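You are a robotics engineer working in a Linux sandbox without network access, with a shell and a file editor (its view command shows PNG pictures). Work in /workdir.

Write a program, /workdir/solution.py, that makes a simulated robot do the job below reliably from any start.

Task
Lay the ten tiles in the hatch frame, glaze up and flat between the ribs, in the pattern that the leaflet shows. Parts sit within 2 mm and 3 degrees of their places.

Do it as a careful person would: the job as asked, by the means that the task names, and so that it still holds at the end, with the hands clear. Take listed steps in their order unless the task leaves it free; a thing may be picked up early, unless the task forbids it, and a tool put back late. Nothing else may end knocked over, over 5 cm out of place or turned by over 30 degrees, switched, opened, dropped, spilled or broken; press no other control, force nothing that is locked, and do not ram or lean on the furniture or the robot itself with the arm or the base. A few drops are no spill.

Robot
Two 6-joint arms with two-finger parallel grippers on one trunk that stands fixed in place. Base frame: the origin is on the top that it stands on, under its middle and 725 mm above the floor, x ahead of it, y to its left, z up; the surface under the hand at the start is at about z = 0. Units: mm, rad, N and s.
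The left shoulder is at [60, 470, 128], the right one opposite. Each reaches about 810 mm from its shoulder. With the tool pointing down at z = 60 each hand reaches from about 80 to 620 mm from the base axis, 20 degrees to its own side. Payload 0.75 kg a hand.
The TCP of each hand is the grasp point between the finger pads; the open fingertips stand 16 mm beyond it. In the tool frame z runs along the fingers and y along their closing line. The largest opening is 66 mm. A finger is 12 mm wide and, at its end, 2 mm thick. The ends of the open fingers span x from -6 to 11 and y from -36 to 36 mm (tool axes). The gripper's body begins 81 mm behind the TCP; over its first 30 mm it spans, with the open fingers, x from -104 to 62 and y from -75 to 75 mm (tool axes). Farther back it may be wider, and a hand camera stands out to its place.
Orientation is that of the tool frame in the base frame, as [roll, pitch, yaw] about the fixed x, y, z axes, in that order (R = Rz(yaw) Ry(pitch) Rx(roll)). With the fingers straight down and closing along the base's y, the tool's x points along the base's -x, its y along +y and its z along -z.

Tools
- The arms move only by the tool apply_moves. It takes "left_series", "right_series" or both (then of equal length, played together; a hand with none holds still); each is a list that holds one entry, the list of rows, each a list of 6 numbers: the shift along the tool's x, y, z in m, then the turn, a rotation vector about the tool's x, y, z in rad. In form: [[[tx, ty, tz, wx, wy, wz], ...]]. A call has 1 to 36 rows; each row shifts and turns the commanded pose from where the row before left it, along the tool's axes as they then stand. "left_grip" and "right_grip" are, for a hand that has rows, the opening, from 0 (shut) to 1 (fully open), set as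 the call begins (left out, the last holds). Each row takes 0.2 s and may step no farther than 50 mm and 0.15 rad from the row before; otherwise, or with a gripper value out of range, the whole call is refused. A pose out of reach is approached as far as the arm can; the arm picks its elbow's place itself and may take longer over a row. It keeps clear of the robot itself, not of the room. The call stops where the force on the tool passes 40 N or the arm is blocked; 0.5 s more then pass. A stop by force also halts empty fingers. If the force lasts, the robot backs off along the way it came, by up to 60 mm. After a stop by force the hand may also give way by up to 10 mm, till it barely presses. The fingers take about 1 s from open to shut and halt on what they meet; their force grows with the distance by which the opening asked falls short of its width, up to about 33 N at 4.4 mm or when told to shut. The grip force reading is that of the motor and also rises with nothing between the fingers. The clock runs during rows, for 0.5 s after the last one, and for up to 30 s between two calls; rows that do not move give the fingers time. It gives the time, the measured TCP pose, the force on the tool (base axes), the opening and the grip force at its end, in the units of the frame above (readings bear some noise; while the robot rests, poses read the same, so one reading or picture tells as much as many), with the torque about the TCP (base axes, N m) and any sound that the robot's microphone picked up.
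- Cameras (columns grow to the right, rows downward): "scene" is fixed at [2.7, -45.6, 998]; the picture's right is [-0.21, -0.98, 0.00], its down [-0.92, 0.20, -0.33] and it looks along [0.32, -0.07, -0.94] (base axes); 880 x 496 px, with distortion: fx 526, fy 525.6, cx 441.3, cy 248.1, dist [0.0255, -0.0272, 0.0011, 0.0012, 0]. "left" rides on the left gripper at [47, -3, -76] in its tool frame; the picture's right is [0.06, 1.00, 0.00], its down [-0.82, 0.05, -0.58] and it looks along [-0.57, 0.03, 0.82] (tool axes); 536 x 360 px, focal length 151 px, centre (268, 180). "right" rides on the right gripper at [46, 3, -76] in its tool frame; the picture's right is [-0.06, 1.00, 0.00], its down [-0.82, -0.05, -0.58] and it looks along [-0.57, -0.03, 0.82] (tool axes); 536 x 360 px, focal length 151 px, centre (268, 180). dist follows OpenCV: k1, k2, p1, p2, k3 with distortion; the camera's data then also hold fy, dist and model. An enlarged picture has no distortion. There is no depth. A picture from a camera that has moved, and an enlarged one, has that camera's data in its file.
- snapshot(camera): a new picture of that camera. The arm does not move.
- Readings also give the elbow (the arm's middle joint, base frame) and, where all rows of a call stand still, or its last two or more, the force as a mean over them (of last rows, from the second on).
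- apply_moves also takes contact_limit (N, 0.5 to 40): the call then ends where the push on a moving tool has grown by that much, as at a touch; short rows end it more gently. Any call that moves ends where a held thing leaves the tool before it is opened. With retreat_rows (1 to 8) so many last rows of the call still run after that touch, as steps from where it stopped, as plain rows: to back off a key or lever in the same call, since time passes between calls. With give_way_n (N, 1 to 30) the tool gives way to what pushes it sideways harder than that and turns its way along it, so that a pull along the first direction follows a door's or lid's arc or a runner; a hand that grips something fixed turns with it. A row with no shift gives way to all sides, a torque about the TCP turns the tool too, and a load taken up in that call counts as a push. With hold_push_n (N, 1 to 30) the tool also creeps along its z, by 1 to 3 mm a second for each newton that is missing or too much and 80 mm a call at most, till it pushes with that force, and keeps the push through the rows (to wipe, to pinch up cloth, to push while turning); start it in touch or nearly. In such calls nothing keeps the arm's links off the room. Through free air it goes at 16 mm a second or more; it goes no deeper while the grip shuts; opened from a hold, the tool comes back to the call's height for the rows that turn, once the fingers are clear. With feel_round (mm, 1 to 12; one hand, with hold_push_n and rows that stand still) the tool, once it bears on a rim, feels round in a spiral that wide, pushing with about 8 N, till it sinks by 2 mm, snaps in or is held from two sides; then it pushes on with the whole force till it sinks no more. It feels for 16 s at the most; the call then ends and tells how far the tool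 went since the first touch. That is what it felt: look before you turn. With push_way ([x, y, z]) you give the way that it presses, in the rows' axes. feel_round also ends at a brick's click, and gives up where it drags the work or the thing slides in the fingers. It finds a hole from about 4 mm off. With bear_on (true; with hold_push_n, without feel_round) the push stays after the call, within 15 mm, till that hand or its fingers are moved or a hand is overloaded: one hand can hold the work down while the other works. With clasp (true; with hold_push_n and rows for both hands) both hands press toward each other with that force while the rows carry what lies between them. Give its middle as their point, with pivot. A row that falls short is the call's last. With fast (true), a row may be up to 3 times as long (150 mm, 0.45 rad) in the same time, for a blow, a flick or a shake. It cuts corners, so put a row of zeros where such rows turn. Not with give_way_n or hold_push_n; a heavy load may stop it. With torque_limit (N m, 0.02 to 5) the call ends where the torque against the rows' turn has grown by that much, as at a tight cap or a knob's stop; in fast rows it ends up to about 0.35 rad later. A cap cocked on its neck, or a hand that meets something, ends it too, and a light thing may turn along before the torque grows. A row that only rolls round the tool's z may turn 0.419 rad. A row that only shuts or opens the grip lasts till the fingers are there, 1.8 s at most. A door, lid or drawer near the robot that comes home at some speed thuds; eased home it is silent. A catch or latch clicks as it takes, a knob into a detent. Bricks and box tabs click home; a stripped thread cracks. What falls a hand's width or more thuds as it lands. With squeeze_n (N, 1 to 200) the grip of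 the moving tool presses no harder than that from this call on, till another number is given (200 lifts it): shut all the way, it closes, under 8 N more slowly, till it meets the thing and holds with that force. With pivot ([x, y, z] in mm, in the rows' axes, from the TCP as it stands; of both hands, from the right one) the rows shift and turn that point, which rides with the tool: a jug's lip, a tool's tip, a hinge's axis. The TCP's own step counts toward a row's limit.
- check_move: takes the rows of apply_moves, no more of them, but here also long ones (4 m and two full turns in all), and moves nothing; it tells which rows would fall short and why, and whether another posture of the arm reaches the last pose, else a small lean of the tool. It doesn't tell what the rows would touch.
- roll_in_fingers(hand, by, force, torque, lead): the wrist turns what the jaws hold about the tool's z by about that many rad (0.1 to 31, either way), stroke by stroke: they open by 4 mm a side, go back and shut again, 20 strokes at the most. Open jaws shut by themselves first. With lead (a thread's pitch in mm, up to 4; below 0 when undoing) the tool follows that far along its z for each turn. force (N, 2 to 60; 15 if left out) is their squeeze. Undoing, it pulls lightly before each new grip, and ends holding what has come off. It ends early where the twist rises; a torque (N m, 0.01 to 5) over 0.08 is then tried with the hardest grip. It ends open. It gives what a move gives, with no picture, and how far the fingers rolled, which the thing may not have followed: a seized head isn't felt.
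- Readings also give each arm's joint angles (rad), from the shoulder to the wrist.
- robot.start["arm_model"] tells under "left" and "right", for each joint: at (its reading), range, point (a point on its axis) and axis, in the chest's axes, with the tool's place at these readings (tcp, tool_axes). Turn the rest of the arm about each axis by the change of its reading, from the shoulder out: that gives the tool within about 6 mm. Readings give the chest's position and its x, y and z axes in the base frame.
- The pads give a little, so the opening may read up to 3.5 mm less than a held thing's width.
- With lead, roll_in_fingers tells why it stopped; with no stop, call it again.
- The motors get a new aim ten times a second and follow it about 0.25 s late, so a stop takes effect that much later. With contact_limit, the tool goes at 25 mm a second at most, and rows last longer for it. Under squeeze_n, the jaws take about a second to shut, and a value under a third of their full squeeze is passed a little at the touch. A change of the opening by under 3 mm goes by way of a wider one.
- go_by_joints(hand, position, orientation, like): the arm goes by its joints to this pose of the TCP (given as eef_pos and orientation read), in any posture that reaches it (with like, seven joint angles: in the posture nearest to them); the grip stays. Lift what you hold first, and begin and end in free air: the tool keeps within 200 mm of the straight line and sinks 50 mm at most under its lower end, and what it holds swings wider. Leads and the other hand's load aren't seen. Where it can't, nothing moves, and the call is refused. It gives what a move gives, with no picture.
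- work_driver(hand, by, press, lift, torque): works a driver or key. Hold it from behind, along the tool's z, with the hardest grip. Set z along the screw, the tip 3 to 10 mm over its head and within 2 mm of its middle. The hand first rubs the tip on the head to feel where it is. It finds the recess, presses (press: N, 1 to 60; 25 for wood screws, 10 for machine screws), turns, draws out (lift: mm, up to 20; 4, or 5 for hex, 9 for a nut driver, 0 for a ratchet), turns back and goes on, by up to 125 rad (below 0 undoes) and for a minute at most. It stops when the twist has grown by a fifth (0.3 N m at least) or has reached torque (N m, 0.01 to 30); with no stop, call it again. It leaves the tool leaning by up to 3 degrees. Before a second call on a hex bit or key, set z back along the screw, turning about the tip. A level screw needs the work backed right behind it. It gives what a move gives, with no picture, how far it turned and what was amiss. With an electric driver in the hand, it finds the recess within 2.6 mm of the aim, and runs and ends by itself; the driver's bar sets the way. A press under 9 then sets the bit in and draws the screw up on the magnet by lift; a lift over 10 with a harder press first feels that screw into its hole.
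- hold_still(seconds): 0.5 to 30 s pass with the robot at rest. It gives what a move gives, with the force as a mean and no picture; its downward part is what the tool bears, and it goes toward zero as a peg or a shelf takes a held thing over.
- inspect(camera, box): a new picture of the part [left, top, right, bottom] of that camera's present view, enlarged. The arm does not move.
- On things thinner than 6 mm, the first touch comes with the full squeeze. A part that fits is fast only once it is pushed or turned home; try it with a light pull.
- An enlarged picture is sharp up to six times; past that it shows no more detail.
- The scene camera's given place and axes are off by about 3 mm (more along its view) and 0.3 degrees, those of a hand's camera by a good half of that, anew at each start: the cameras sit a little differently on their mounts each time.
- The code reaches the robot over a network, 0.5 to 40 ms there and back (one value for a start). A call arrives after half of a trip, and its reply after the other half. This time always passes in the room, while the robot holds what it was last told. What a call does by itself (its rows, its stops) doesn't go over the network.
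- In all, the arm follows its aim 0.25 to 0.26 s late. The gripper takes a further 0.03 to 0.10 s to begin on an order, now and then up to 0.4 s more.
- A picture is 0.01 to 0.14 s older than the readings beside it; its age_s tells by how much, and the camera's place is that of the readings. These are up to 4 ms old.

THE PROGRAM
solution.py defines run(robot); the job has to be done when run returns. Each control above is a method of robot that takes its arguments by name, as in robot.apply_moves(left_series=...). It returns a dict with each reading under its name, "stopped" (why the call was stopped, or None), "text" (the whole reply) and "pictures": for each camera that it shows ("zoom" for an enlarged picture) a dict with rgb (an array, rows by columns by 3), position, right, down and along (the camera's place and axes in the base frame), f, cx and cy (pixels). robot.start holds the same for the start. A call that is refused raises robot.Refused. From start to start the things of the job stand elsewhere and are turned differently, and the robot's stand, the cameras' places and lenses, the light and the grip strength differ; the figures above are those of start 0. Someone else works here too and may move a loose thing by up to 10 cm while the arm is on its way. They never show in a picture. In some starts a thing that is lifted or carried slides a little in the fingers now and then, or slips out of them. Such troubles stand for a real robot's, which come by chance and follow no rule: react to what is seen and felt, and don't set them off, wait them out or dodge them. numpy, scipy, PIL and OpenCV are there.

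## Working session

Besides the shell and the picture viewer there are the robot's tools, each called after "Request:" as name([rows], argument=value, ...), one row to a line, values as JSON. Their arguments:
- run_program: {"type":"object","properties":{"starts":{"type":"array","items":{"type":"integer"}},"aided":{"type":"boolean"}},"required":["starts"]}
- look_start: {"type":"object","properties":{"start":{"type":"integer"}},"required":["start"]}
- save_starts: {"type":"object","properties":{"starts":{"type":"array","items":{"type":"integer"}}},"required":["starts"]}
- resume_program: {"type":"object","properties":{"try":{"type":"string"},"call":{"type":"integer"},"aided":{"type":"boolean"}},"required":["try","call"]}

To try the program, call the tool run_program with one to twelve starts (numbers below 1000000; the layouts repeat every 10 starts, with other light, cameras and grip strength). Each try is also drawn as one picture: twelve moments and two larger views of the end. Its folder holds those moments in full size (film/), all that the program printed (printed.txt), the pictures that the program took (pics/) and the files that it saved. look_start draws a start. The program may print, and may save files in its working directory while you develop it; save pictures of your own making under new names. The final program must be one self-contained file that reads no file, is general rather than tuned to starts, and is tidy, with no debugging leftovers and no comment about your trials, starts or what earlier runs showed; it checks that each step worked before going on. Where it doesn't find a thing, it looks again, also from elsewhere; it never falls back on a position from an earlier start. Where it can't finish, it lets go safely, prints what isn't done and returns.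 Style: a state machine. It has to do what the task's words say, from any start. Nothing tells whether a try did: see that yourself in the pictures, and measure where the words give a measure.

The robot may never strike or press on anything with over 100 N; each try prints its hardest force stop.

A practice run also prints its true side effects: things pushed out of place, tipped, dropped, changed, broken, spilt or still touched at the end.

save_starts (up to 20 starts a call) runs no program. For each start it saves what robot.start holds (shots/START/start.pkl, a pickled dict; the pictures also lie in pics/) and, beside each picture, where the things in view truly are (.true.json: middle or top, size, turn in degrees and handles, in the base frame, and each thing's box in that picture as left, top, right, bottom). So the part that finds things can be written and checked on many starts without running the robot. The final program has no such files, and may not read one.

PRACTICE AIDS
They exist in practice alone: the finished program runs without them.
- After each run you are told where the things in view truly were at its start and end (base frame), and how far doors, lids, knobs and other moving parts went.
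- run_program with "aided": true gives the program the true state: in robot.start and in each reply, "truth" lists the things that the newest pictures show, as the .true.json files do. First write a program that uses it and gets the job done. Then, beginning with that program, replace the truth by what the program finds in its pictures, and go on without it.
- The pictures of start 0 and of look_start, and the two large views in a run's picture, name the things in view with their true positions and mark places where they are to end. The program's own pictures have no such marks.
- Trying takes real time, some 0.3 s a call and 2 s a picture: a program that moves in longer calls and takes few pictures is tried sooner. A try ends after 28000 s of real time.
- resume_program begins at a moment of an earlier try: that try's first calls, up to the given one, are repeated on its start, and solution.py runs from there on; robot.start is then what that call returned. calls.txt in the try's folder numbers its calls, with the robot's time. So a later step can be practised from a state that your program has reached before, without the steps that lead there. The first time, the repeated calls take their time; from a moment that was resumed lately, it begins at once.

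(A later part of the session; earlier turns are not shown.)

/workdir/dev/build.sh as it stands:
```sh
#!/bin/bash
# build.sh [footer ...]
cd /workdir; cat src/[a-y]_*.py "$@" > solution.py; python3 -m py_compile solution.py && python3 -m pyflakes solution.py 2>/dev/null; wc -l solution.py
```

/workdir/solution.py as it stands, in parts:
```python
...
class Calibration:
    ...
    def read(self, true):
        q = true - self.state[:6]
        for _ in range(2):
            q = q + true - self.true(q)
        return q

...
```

View /workdir/v/a.png

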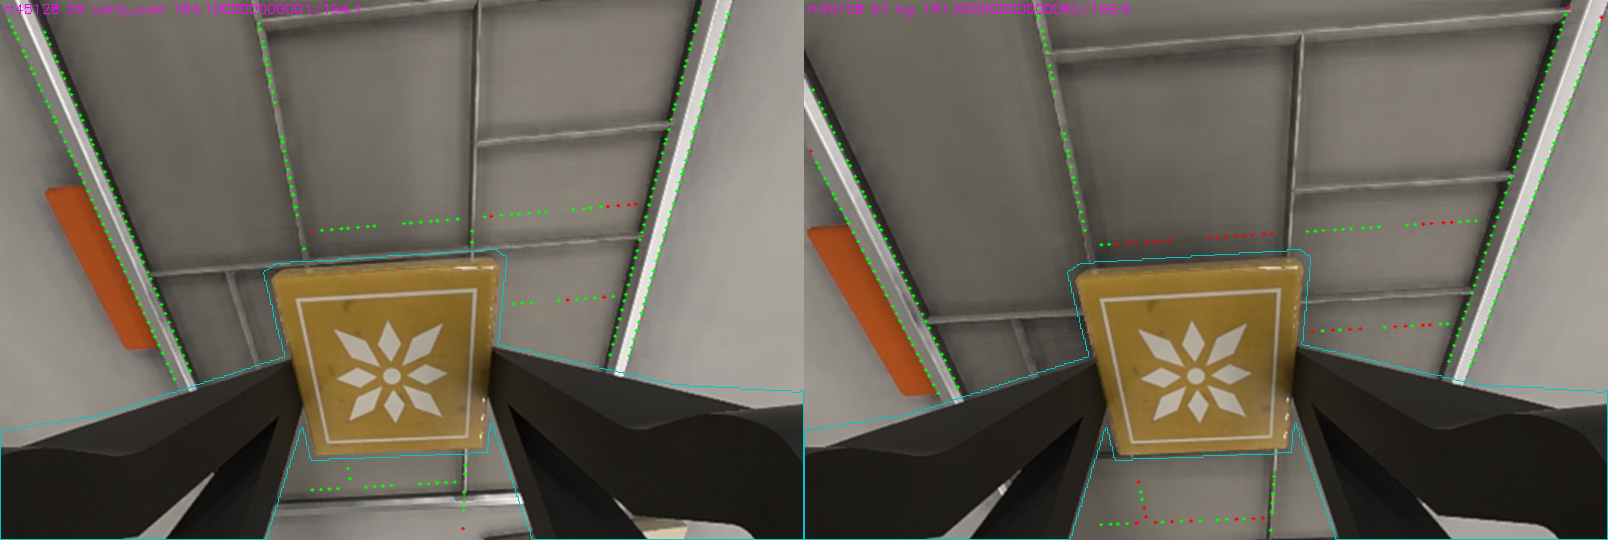

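```bash
cd /workdir; cat src/b_find.py src/d_arm.py
```

```text
# ---------------------------------------------------------------- finding things roughly

TABLE = (0, 630, -720, 720)  # the part of the table that is searched: x from, to, y from, to
# Of the log colour against the table's grey: hue, its allowance, the range of saturation and the least value.
HUES = {"teal": (179, 25, 0.2, 9, -1.2), "blue": (116, 28, 0.1, 9, -1.2), "red": (-13, 15, 0.22, 9, -1.2),
        "yellow": (-75, 20, 0.19, 9, -1.2), "cream": (-75, 30, 0.06, 0.26, -0.05),
        "orange": (-45, 14, 0.4, 9, -1.2), "back": (-54, 13, 0.122, 0.33, -0.7)}


def over_frame(frame, points):
    return (np.abs(carry(inverse(frame), points)[..., :2]) < OUTER).all(-1)


class Plan:
    """A picture redrawn as a map of the table, seen from straight above."""

    def __init__(self, picture, camera, frame, area=TABLE, step=2.0, height=8.0):
        self.origin, self.step = np.array([area[0], area[2]]), step
        self.camera, self.height = camera, height
        x, y = np.meshgrid(np.arange(area[0], area[1], step), np.arange(area[2], area[3], step))
        points = np.dstack([x, y, np.full_like(x, height)])
        rgb = picture.sample(picture.project(inverse(camera), points))
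        self.seen = np.isfinite(rgb[..., 0]) & (carry(inverse(camera), points)[..., 2] > 20)
        self.seen &= (x >= TABLE[0]) & (x < TABLE[1]) & (y >= TABLE[2]) & (y < TABLE[3])
        self.on_frame = np.zeros_like(self.seen) if frame is None else over_frame(frame, points)
        self.log = np.log(np.nan_to_num(rgb) + 2)
        known = self.log[self.seen]
        if len(known):
            bright = known.mean(1)
            self.log -= np.median(known[bright >= np.percentile(bright, 35)], 0)
        smooth = cv2.GaussianBlur(self.log, (0, 0), 0.8)
        red, blue = smooth[..., 0] - smooth[..., 1], smooth[..., 2] - smooth[..., 1]
        self.hue, self.saturation = np.degrees(np.arctan2(blue, red)), np.hypot(red, blue)
        self.value = smooth.mean(2)
        self.sharp = edge_field(self.log, ~self.seen, 0.7, 0.06)

    def mask(self, colour):
        if colour == "black":  # the frame's floor is darker than the table
            return self.seen & (self.value < np.where(self.on_frame, -0.77, -0.55)) & (self.saturation < 0.2)
        hue, allowance, low, high, darkest = HUES[colour.split()[-1]]
        return (self.seen & (np.abs((self.hue - hue + 180) % 360 - 180) < allowance)
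                & (self.saturation > low) & (self.saturation < high) & (self.value > darkest))

    def at(self, layer, points):
        cells = np.round((points[:, :2] - self.origin) / self.step).astype(int)
        cells = np.clip(cells, 0, np.array(layer.shape[1::-1]) - 1)
        return layer[cells[:, 1], cells[:, 0]]

    def patches(self, colour):
        """Pose, size and fullness of the rectangles round the patches of one colour."""
        mask = self.mask(colour).astype(np.uint8)
        brush = np.ones((int(5 / self.step) | 1,) * 2, np.uint8)
        if colour in ("blue", "yellow", "back"):
            mask = cv2.morphologyEx(mask, cv2.MORPH_CLOSE, brush, iterations=2)
        if colour != "back":
            mask = cv2.morphologyEx(mask, cv2.MORPH_OPEN, brush)
        for contour in cv2.findContours(mask, cv2.RETR_EXTERNAL, cv2.CHAIN_APPROX_SIMPLE)[0]:
            centre, size, angle = cv2.minAreaRect(contour)
            if max(size) * self.step > 12:
                yaw = np.radians(angle + (90 if size[0] < size[1] else 0))
                yield (flat(*(self.origin + self.step * np.array(centre)), yaw),
                       self.step * (np.sort(size)[::-1] + 1),
                       cv2.contourArea(contour) / max(1, size[0] * size[1]))

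    def tiles(self, colour, slack=1.0):
        """Poses of the tiles of one colour that are seen whole, the likeliest first."""
        size, found = np.array(SIZES[colour]), []
        for place, extent, fullness in self.patches(colour):
            excess, flank = extent - size - 2, 6 * apart(place, self.camera) / self.camera[2, 3]
            misfit = np.abs(excess - np.clip(excess, 0, flank)) / (5 + 0.09 * size) / slack
            if misfit.max() > 1 or fullness < 0.68:
                continue
            ring = carry(place, along(outline(extent / 2 + 7), 5)[0])
            light = self.at(self.seen, ring) & (self.at(self.value, ring) > -0.5)
            if light.mean() > (0.8 if colour == "black" else 0.5):
                found.append((misfit.sum() + 4 * (2 - fullness - light.mean()), place))
        return [place for _, place in sorted(found, key=lambda entry: entry[0])]

    def standing(self, glaze):
        """A tile that stands on a long side shows a thin band of glaze beside a bare stripe. Gives the
        middle of each such band, with x toward the stripe, and how much of the stripe shows."""
        length, width = SIZES[glaze]
        line, bare, found = along([((0, -0.3 * length, 0), (0, 0.3 * length, 0))], 2)[0], self.mask("back"), []
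        for band, extent, fullness in self.patches(glaze):
            if 0.6 * length < extent[0] < 1.4 * length and extent[1] < 0.85 * width and fullness > 0.5:
                sides = [band @ flat(0, 0, yaw) @ pose((extent[1] / 2, 0, 0)) for yaw in (QUARTER, -QUARTER)]
                shares = [np.any([self.at(bare, carry(side, line + (k / 2, 0, 0))) for k in range(8)], 0).mean()
                          for side in sides]
                contrast = np.linalg.norm(self.at(self.log, carry(band @ flat(0, 0, QUARTER), line)))
                found.append((contrast, sides[np.argmax(shares)], np.ptp(shares)))
        return [entry[1:] for entry in sorted(found, key=lambda entry: -entry[0])]

    def outlines(self, yaw):
        """For each cell, how much sharp edges round a grey face speak for a black tile there, or against it.
        That also holds where the tile mirrors a lamp, but not on the frame, whose ribs look the same."""
        reach = int(30 / self.step)
        kernel = np.zeros((2 * reach + 1,) * 2, np.float32)
        for sign, side in zip((-1, 1, -1, 1), outline(np.array(SIZES["black"]) / 2)):
            cells = np.round(carry(flat(0, 0, yaw), along([side], 1, 2)[0]) / self.step).astype(int) + reach
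            np.add.at(kernel, (cells[:, 1], cells[:, 0]), sign / 4 / len(cells))
        edges = cv2.filter2D(self.sharp @ np.float32([np.cos(2 * yaw), np.sin(2 * yaw)]), -1, kernel)
        tinted = cv2.blur(np.float32(self.seen & (self.saturation > 0.2)), (reach, reach))
        return 2.5 * (edges - 0.5 * tinted - 0.35) * ~self.on_frame

    def shows(self, colour, place):
        """Whether enough of what is seen of a tile at `place` has its colour, or a black one has its outline."""
        points = carry(place, np.vstack([along(outline(np.array(SIZES[colour]) * k), 4)[0] for k in (0.2, 0.4)]))
        share = self.at(self.mask(colour), points).sum() / max(8, self.at(self.seen, points).sum())
        return (share > (0.25 if colour in GLAZES else 0.6)
                or colour == "black" and self.at(self.outlines(yaw_of(place)), place[None, :3, 3])[0] > 0.25)

    def guesses(self, colour, known):
        """Poses at which a tile best covers what shows of its colour, apart from the `known` tiles,
        each with a score. This also finds one that gleams, is cut off or lies against others."""
        def box(place, margin):
            points = carry(place, corners(np.array(SIZES[colour]) / 2 + margin))[:, :2]
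            return np.round(points / self.step).astype(np.int32)

        layer = np.where(self.seen, self.mask(colour), 0.3).astype(np.float32)
        unclaimed = np.ones_like(layer)
        for other, place in known:
            if other == colour:
                cv2.fillConvexPoly(layer, box(pose((*-self.origin, 0)) @ place, 2), 0.2)
            if SIZES[other] == SIZES[colour]:
                cv2.fillConvexPoly(unclaimed, box(pose((*-self.origin, 0)) @ place, 5), 0)
        reach, scores = int(70 / self.step), []
        yaws = np.arange(24) * np.pi / 24
        for yaw in yaws:
            inner, outer = (cv2.fillConvexPoly(np.zeros((2 * reach + 1,) * 2, np.float32),
                                               box(flat(0, 0, yaw), margin) + reach, 1) for margin in (0, 9))
            score = cv2.filter2D(layer, -1, inner / inner.sum() - (outer - inner) / (outer - inner).sum())
            scores.append(score + self.outlines(yaw) * unclaimed if colour == "black" else score)
        best, found = np.max(scores, 0), []
        while best.max() > 0.33 and len(found) < 3:
            row, column = np.unravel_index(best.argmax(), best.shape)
            yaw = yaws[np.argmax([score[row, column] for score in scores])]
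            place = flat(*(self.origin + self.step * np.array([column, row])), yaw, self.height - THICK)
            found.append((place, best.max()))
            cv2.circle(best, (int(column), int(row)), int(0.6 * SIZES[colour][0] / self.step), 0, -1)
        return found

    def frame(self):
        """The frame's pose, from its orange tab and the straight edges that go with it."""
        field = edge_field(self.log, ~self.seen, 0.7)
        points, ways = along(frame_lines(), 8)
        shifts = np.mgrid[-15:16:3, -15:16:3].reshape(2, -1).T
        best, best_score = None, 0.3
        for tab, extent, _ in self.patches("orange"):
            if not 20 < extent[0] < 70 or extent[1] > 35:
                continue
            for yaw in np.radians(np.arange(0, 360, 2)):
                if abs(np.cos(yaw - yaw_of(tab))) < 0.8:
                    continue
                place = flat(*tab[:2, 3], yaw) @ pose((0, -OUTER[1] - 9, 0))
                spots = (carry(place, points)[:, :2] + shifts[:, None]).reshape(-1, 2)
                twice = 2 * (yaw + np.arctan2(ways[:, 1], ways[:, 0]))
                scores = -(self.at(field, spots).reshape(len(shifts), -1, 2)
                           * np.c_[np.cos(twice), np.sin(twice)]).sum(2).mean(1)
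                if scores.max() > best_score:
                    best, best_score = pose((*shifts[scores.argmax()], 0)) @ place, scores.max()
        return best


def frame_lines():
    ribs = [((*a, RIDGE - 1.5), (*b, RIDGE - 1.5)) for a, b in RIBS]
    return ribs + outline(np.add(INNER, OUTER) / 2, RIM - 1)


def edge_field(log, hidden, blur, faint=0.012):
    """For each pixel, the doubled direction across its edge, of length 0 (none) to 1 (clear)."""
    smooth = cv2.GaussianBlur(log, (0, 0), blur)
    gx, gy = cv2.Sobel(smooth, cv2.CV_32F, 1, 0) / 8, cv2.Sobel(smooth, cv2.CV_32F, 0, 1) / 8
    xx, yy, xy = (gx * gx).mean(2), (gy * gy).mean(2), (gx * gy).mean(2)
    field = np.dstack([xx - yy, 2 * xy]) / (xx + yy + faint ** 2)[..., None]
    field[cv2.dilate(hidden.astype(np.uint8), np.ones((5, 5))) > 0] = 0
    return cv2.GaussianBlur(field, (0, 0), 1.2)


# ---------------------------------------------------------------- the arms

JOINTS = [0, 1, 3, 4, 5, 6]  # of the seven angles that are read, these move
OPEN = 66.0
WRIST = (0, 0, 216)  # in the hand's axes
REACH = 601.0  # of the wrist from the shoulder, with the elbow still a little bent
EASY_REACH = 580.0
NEAREST = 195.0  # to its own base that a hand travels
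TRUNK = np.eye(4)
# In the hand's axes: points of gripper and wrist, and how far each must keep from the trunk's axis.
GUARDS = np.array([(x, side * y, z, distance) for side in (-1, 1) for x, y, z, distance in (
    (-2, 39, 42, 73), (-3, 55, 108, 57), (53, 5, 131, 32), (-95, 5, 171, 35), (-49, 13, 252, 45), (73, 9, 269, 10))])
TRAVEL = 45.0  # height of the fingertips on the way
CLOSE_VIEW = [103, 0, 433, 222]  # the part of a hand's picture that shows the work
TIP_VIEW = [198, 110, 338, 204]


def trunk_room(*hands):
    return min((np.linalg.norm(carry(hand, GUARDS[:, :3])[:, :2], axis=1) - GUARDS[:, 3]).min() for hand in hands)


def kept_off(target, post, distance):
    """The pose, shifted straight away from a post as far as it takes to keep a distance."""
    outward = np.r_[target[:2, 3] - post[:2, 3], 0]
    return pose(outward * max(0, distance / np.linalg.norm(outward) - 1)) @ target


class Chain:
    """An arm's geometry as the robot gives it, from the joints to the hand."""

    def __init__(self, start, name):
        model, chest = start["arm_model"][name], np.array(start["chest position"], float)
        self.at = np.array(model["at"])[JOINTS]
        self.points = np.array(model["point"])[JOINTS] + chest
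        self.axes = np.array(model["axis"], float)[JOINTS]
        self.axes /= np.linalg.norm(self.axes, axis=1)[:, None]
        self.limits = np.array(model["range"])[JOINTS]
        u, _, vt = np.linalg.svd(np.array(model["tool_axes"]).T)
        self.hand = pose(np.array(model["tcp"]) + chest, u @ vt) @ HAND

    def forward(self, q):
        """The hand's pose, and where each joint's axis lies and points."""
        T, points, axes = np.eye(4), [], []
        for point, axis, R in zip(self.points, self.axes, turn(self.axes * (q - self.at)[:, None])):
            points.append(carry(T, point))
            axes.append(T[:3, :3] @ axis)
            T = T @ pose(point - R @ point, R)
        return T @ self.hand, np.array(points), np.array(axes)

    def jacobian(self, q, point=None):
        """Shift of a point that rides with the hand, and the hand's turn, for each joint."""
        T, points, axes = self.forward(q)
        point = T[:3, 3] if point is None else point
        return T, np.vstack([np.cross(axes, point - points).T, axes.T])

    def solve(self, target, q):
        """The joint angles near q for a pose of the hand; None if there are none."""
        weights = np.array([1, 1, 1, 300, 300, 300])
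        for _ in range(40):
            T, J = self.jacobian(q)
            error = weights * np.r_[target[:3, 3] - T[:3, 3], turn_of(target[:3, :3] @ T[:3, :3].T)]
            if np.abs(error).max() < 0.005:
                return q
            J *= weights[:, None]
            step = np.linalg.solve(J.T @ J + 4 * np.eye(6), J.T @ error)
            q = q + step * min(1, 0.5 / np.abs(step).max())
        return None

    def posture(self, target, q):
        """Joint angles for any pose of the hand that points about downward, or None."""
        def bearing(T):
            return np.arctan2(*(T[:2, 3] - self.points[0, :2])[::-1])

        if np.linalg.norm(carry(target, WRIST) - self.points[1]) > REACH:
            return None
        now, q = self.forward(q)[0], q.copy()
        swing = wrapped(bearing(target) - bearing(now))
        q[0] += np.sign(self.axes[0, 2]) * swing
        q[5] += np.sign(self.axes[5, 2]) * (yaw_of(target) - yaw_of(now) - swing)
        q = self.solve(target, q)
        return None if q is None else wrapped(q)

    def load(self, q):
        """A measure of the torque that the arm's weight puts on each joint."""
        T, points, axes = self.forward(q)
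        masses = [((points[1] + points[2]) / 2, 2), ((points[2] + points[4]) / 2, 3),
                  (0.65 * points[4] + 0.35 * T[:3, 3], 6)]
        return np.array([sum(np.cross(UP, at - points[j]) @ axes[j] for at, reach in masses if j < reach)
< truncated lines 269-291 >
...forward(self.true(q))[0]

    def effect(self, q, place):
        """How a thing seen at `place` seems to move, in its own axes, with each state."""
        J = np.kron(np.eye(2), place[:3, :3].T) @ self.chain.jacobian(self.true(q), place[:3, 3])[1]
        return np.hstack([J, J * self.chain.load(q)])

    def doubt(self, q, place):
        J = self.effect(q, place)
        return J @ self.spread @ J.T + spread_of(1.0, 0.8, 0.008, 0.008)

    def learn(self, q, in_hand, place, spread):
        """A thing that lies at `place` was seen at `in_hand`, both together within `spread`."""
        self.spread = self.spread + np.diag(np.r_[np.full(6, 0.001), np.zeros(6)] ** 2)
        before, noise = self.state, spread + spread_of(0.7, 0.5, 0.005, 0.005)
        for _ in range(2):
            seen = self.hand(q) @ in_hand
            J = self.effect(q, seen)
            error = twist_of(inverse(seen) @ place) + J @ (self.state - before)
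            S = J @ self.spread @ J.T + noise
            S = S + noise * max(0, error @ np.linalg.solve(S, error) / 8 - 1)
            gain = self.spread @ J.T @ np.linalg.inv(S)
            self.state = before + gain @ error
        self.spread = self.spread - gain @ J @ self.spread


class Friction:
    """How far each joint comes to rest from its command. A Kalman filter learns it move by move.

    Its state is, in groups of six: the error of the commanded pose as it is kept here; each joint's
    sag under load; its dead band; the band's growth with load; its overshoot after a long way;
    and a remainder that holds only nearby."""

    NOISE = np.radians([0.1, 0.18, 0.25, 0.1, 0.14, 0.14])
    NEARBY = np.radians(0.15)

    def __init__(self, chain):
        self.chain, self.pivot = chain, None
        self.state = np.radians([[0] * 6, [0, 1.45, 0.9, 0, 0, 0], [0.16, 0.57, 0.55, 0.13, 0.15, 0.12],
                                 [0, 0.66, 0, 0, 0, 0], [0, 0.07, 0.15, 0, 0, 0], [0] * 6]).ravel()
        self.spread = np.diag(np.radians([[0] * 6, [0, 0.2, 0.5, 0, 0, 0], [0.04, 0.15, 0.1, 0.04, 0.04, 0.04],
                                          [0, 0.2, 0, 0, 0, 0], [0.05, 0.1, 0.1, 0.05, 0.05, 0.05],
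                                          [0.15] * 6]).ravel() ** 2)

    def terms(self, q, change):
        load, way = self.chain.load(q), np.clip(change / np.radians(0.02), -1, 1)
        parts = (load, -way, -way * np.abs(load), np.tanh(change / 0.1), np.ones(6))
        return np.hstack([np.diag(part) for part in parts])

    def command(self, q, change=np.zeros(6)):
        """The command that ends a change of the joints at q; without a change, that keeps them there."""
        return q - self.terms(q, change) @ self.state[6:]

    def doubt_command(self, hand, shift):
        self.pivot = hand[:3, 3]
        self.spread[:6], self.spread[:, :6] = 0, 0
        self.spread[:6, :6] = spread_of(shift, shift, 0.003 * shift, 0.003 * shift)

    def learn(self, start, q, end):
        """A move from `start` to q ended at `end`. Gives the correction of the commanded pose."""
        change, miss = q - start, end - q
        kept = np.r_[np.ones(30), np.full(6, np.exp(-np.abs(change).max() / 0.7 - 0.03))]
        self.state = self.state * kept
        self.spread = self.spread * np.outer(kept, kept) + np.diag(1 - kept ** 2) * self.NEARBY ** 2
        moved = (end - start) * np.sign(change) > np.radians(0.03)
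        used = (np.abs(change) > np.radians(0.02)) & (moved | (miss * change < 0))
        H = np.hstack([np.linalg.pinv(self.chain.jacobian(q, self.pivot)[1]), self.terms(q, change)])[used]
        S = H @ self.spread @ H.T + np.diag(self.NOISE[used] ** 2)
        S += np.diag(np.maximum(0, miss[used] ** 2 / 6 - np.diag(S)))
        gain = self.spread @ H.T @ np.linalg.inv(S)
        self.state, self.spread = self.state + gain @ miss[used], self.spread - gain @ H @ self.spread
        correction = pose(self.pivot) @ twist(self.state[:6]) @ pose(-self.pivot)
        self.state[:6] = 0
        return correction


class Halted(Exception):
    """The robot ended a move early."""


class Arm:
    """Moves one hand to poses in the base frame, and takes its pictures.

    The joints stick: each trails its command by a band of friction. A move therefore aims that
    far past its end and then relaxes to the middle of the band, where the joint stays put."""

    def __init__(self, robot, name):
        self.robot, self.name = robot, name
        self.chain = Chain(robot.start, name)
        self.calibration, self.friction = Calibration(self.chain), Friction(self.chain)
        self.shoulder = pose(self.chain.points[1])
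        self.note(robot.start)
        self.command = self.chain.forward(self.friction.command(self.q))[0]
        self.friction.doubt_command(self.command, 3.0)
        self.lens = Picture(robot.start["pictures"][name])
        self.mount = inverse(self.hand()) @ self.lens.place
        self.knows_fingers = False

    def note(self, reply):
        tool = pose(reply[self.name + "_eef_pos"],
                    Rotation.from_euler("xyz", reply[self.name + "_orientation"]).as_matrix())
        rough = np.array(reply[self.name + "_joint angles"])[JOINTS]
        exact = self.chain.solve(tool @ HAND, rough)
        self.q = rough if exact is None else exact
        self.gap = reply[self.name + "_finger_gap"]

    def hand(self):
        return self.calibration.hand(self.q)

    def camera(self):
        return self.hand() @ self.mount

    def look(self, box=CLOSE_VIEW):
        if box is None:
            picture = Picture(self.robot.snapshot(camera=self.name)["pictures"][self.name])
        else:
            picture = Picture(self.robot.inspect(camera=self.name, box=box)["pictures"]["zoom"])
        hide_fingers(picture, self.mount, self.gap)
        return picture

    def look_toward(self, point, points):
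        """A close view that lies as far toward a point as it can while it still holds some others."""
        wanted, *kept = self.lens.project(inverse(self.camera()), [point, *points])[:, 0]
        width = CLOSE_VIEW[2] - CLOSE_VIEW[0]
        left = np.clip(wanted - width / 2, max(kept) + 12 - width, min(kept) - 12)
        left = int(np.clip(left, 0, self.lens.rgb.shape[1] - width))
        return self.look([left, CLOSE_VIEW[1], left + width, CLOSE_VIEW[3]])

    def find_fingers(self):
        """Measures where the camera truly sits, from the open fingertips in its picture."""
        if self.knows_fingers or self.gap < OPEN - 2:
            return
        picture = self.look(TIP_VIEW)
        picture.hidden[:] = False
        fit = fit_fingers(picture, self.mount, OPEN)
        if sound(fit, 0.88, 30):
            self.mount, self.knows_fingers = inverse(fit.pose), True

    def joints(self, target, margin=0.03):
        """The readings at which the hand is at `target`, or None if it can't get there."""
        true = self.chain.posture(target, self.calibration.true(self.q))
        if true is None:
            return None
        q = self.calibration.read(true)
        inside = (q > self.chain.limits[:, 0] + margin) & (q < self.chain.limits[:, 1] - margin)
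        return q if inside.all() else None

    def play(self, poses, opening=None):
        """Commands the hand, as the readings know it, through some poses."""
        rows = []
        for target in poses:
            step = twist_of(inverse(self.command @ inverse(HAND)) @ target @ inverse(HAND))
            count = int(max(np.linalg.norm(step[:3]) / 49, np.linalg.norm(step[3:]) / 0.148)) + 1
            for k in range(count):
                shift = turn(-step[3:] * k / count) @ step[:3] / count
                rows.append([*map(float, shift / 1000), *map(float, step[3:] / count)])
            self.command = target
        grip = {} if opening is None else {self.name + "_grip": float(np.clip(opening / OPEN, 0, 1))}
        for part in np.array_split(np.array(rows), (len(rows) + 35) // 36):
            reply = self.robot.apply_moves(**{self.name + "_series": [part.tolist()]}, **grip)
            self.note(reply)
            if reply["stopped"] or "out of reach" in reply["text"]:
                self.halt(reply["stopped"] or "a pose was out of reach")

    def halt(self, reason):
        """After a move that was cut short, the robot counts its rows from where the hand is."""
        self.command = self.chain.forward(self.q)[0]
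        self.friction.doubt_command(self.command, 7.0)
        raise Halted(reason)

    def grip(self, opening):
        self.play([self.command] * (2 + int(abs(opening - self.gap) / 12)), opening)

    def way_to(self, q, speed):
        """Commands that lead to the readings q in a straight line that keeps off the arm's base and the trunk."""
        change = q - self.q
        ends = [self.chain.forward(k)[0] for k in (self.q, q)]
        length = np.linalg.norm(ends[1][:3, 3] - ends[0][:3, 3])
        count = int(max(length / speed, np.abs(change).max() / 0.55) * 1.25 / 0.2) + 1
        poses = []
        for share in np.sin(np.arange(1, count + 1) / count * np.pi / 2) ** 1.5:
            between = self.q + share * change
            point = pose(ends[0][:3, 3] + share * (ends[1][:3, 3] - ends[0][:3, 3]))
            for post, berth in ((self.shoulder, 250), (TRUNK, 230)):
                point = kept_off(point, post, min(berth, *(apart(end, post) for end in ends)))
            aim = self.chain.forward(self.friction.command(between, change))[0]
            aim[:3, 3] += point[:3, 3] - self.chain.forward(between)[0][:3, 3]
            poses.append(aim)
        return poses + poses[-1:]

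    def drive(self, q, speed=170.0, opening=None, touching=False):
        start = self.q
        self.play(self.way_to(q, speed) + [self.chain.forward(self.friction.command(q))[0]], opening)
        if np.linalg.norm((self.chain.forward(self.q)[0] - self.chain.forward(q)[0])[:3, 3]) > 28:
            self.friction = Friction(self.chain)
            self.halt("the hand ended far from its aim")
        if not touching:
            self.command = self.friction.learn(start, q, self.q) @ self.command

    def aim(self, target):
        q = self.joints(target)
        if q is None:
            raise Halted("out of reach")
        return q

    def go(self, target, speed=170.0, opening=None, touching=False):
        self.drive(self.aim(target), speed, opening, touching)

    def rub(self, target, strokes):
        """Presses on the way to `target` and swings the wrist, which draws the fingertips about."""
        q = self.aim(target)
        pressing = self.friction.command(q, q - self.q)
        J = self.chain.jacobian(self.calibration.true(q))[1][:2, 3:5]
        swings = [np.r_[0, 0, 0, np.linalg.solve(J, stroke), 0] for stroke in strokes]
        self.play(self.way_to(q, 20) + [self.chain.forward(pressing + swing)[0] for swing in swings])

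    def error(self, target):
        hand = self.hand()
        return np.r_[target[:3, 3] - hand[:3, 3], turn_of(target[:3, :3] @ hand[:3, :3].T)]

    def is_at(self, target, shift, height, tilt, yaw):
        return (np.abs(self.error(target)) < [shift, shift, height, tilt, tilt, yaw]).all()

    def settle(self, target, shift, height, tilt=0.015, yaw=0.005, tries=8):
        """Corrects toward the given bounds of `target`; False if something holds the hand up.
        The wrist has the least friction, so the big joints move only where they must."""
        bounds = np.array([shift, shift, height, tilt, tilt, yaw])
        friction, first = copy(self.friction), self.error(target) / bounds
        for moves in range(tries):
            error = self.error(target) / bounds
            if np.abs(error).max() < 1:
                break
            if moves >= 2 and first[2] < -1 and error[2] < min(-1, 0.75 * first[2]):
                self.friction = friction
                return False
            J = self.chain.jacobian(self.calibration.true(self.q))[1] / bounds[:, None]
            weights = np.array([5, 5, 2, 1, 1, 5])
            for big in ([], [0], [1], [2], [0, 1], [0, 2], [1, 2], [0, 1, 2]):
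                moving, change = big + [3, 4, 5], np.zeros(6)
                change[moving] = np.linalg.lstsq(weights[:, None] * J[:, moving], weights * error, None)[0]
                if np.abs(error - J @ change).max() < 0.8:
                    break
            self.drive(self.q + np.clip(change, -0.1, 0.1), 40)
        return True

    def rise(self, height, leeway=4.0):
        """Lifts the fingertips to a height, drawing in where the arm is too short for that."""
        hand = self.hand()
        if hand[2, 3] < height - leeway:
            self.go(self.within_reach(raised(hand, height - hand[2, 3])), 120)

    def within_reach(self, target):
        target = target.copy()
        wrist = carry(target, WRIST) - self.shoulder[:3, 3]
        allowed = np.sqrt((REACH - 3) ** 2 - wrist[2] ** 2)
        target[:2, 3] -= wrist[:2] * max(0, 1 - allowed / np.linalg.norm(wrist[:2]))
        return target

    def in_the_open(self, target):
        """The nearest pose in reach at which the hand can turn without meeting its own base or the trunk."""
        berth = 150 * (1 + np.hypot(*target[:2, 2]))
        for _ in range(4):
            target = self.within_reach(kept_off(kept_off(target, self.shoulder, NEAREST), TRUNK, berth))
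        return target

    def off_trunk(self, target):
        """The nearest pose that clears the trunk, both truly and as the robot reckons."""
        q = self.joints(target)
        read = np.eye(4) if q is None else inverse(target) @ self.chain.forward(q)[0]
        while trunk_room(target, target @ read) < 6:
            target = kept_off(target, TRUNK, apart(target, TRUNK) + 3)
        return self.within_reach(target)

    def leaning(self, target):
        """The pose, leant a little about the fingertips where that spares the arm a full stretch."""
        wrist = carry(target, WRIST) - self.shoulder[:3, 3]
        angle = np.clip((np.linalg.norm(wrist) - EASY_REACH) / WRIST[2], 0, 0.07)
        axis = np.cross(wrist, UP) / np.linalg.norm(wrist[:2])
        return pose(target[:3, 3], turn(angle * axis) @ target[:3, :3])

    def travel(self, target, opening=None):
        """Goes to `target` over everything that lies on the table."""
        unsure = 2.5 * np.sqrt(self.calibration.doubt(self.q, flat(*target[:2, 3], 0))[2, 2])
        clear = TRAVEL + unsure
        if apart(self.hand(), target) > 25:
            self.rise(clear, 8)
        if apart(self.hand(), self.in_the_open(self.hand())) > 10:
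            self.go(self.in_the_open(self.hand()), 120)
        target = kept_off(self.within_reach(raised(target, max(0, clear - target[2, 3]))), self.shoulder, NEAREST)
        self.go(self.in_the_open(target), opening=opening)
        if apart(self.off_trunk(target), self.in_the_open(target)) > 8:
            self.go(self.off_trunk(target), 80)
```

```bash
cd /workdir; dev/build.sh; awk 'length>120' solution.py | wc -l; grep -n -i "open(\|pickle\|truth\|start[0-9]\|debug\|trial\|TODO" solution.py; python3 - <<'EOF'
import ast,re
s=open('/workdir/solution.py').read(); t=ast.parse(s)
names=[n.name for n in ast.walk(t) if isinstance(n,(ast.FunctionDef,ast.ClassDef))]
names+=[x.id for n in t.body if isinstance(n,ast.Assign) for tg in n.targets for x in ast.walk(tg) if isinstance(x,ast.Name)]
print('unused:',[n for n in names if len(re.findall(r'\b'+n+r'\b',s))<2 and n!='__init__'])
EOF
```

```text
1996 solution.py
0
1074:    def in_the_open(self, target):
1102:        if apart(self.hand(), self.in_the_open(self.hand())) > 10:
1103:            self.go(self.in_the_open(self.hand()), 120)
1105:        self.go(self.in_the_open(target), opening=opening)
1106:        if apart(self.off_trunk(target), self.in_the_open(target)) > 8:
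unused: []
```

```bash
cd /workdir; cp solution.py dev/sol_031.py; rm -rf dev/src_031; cp -r src dev/src_031
```

```text
(no output)
```

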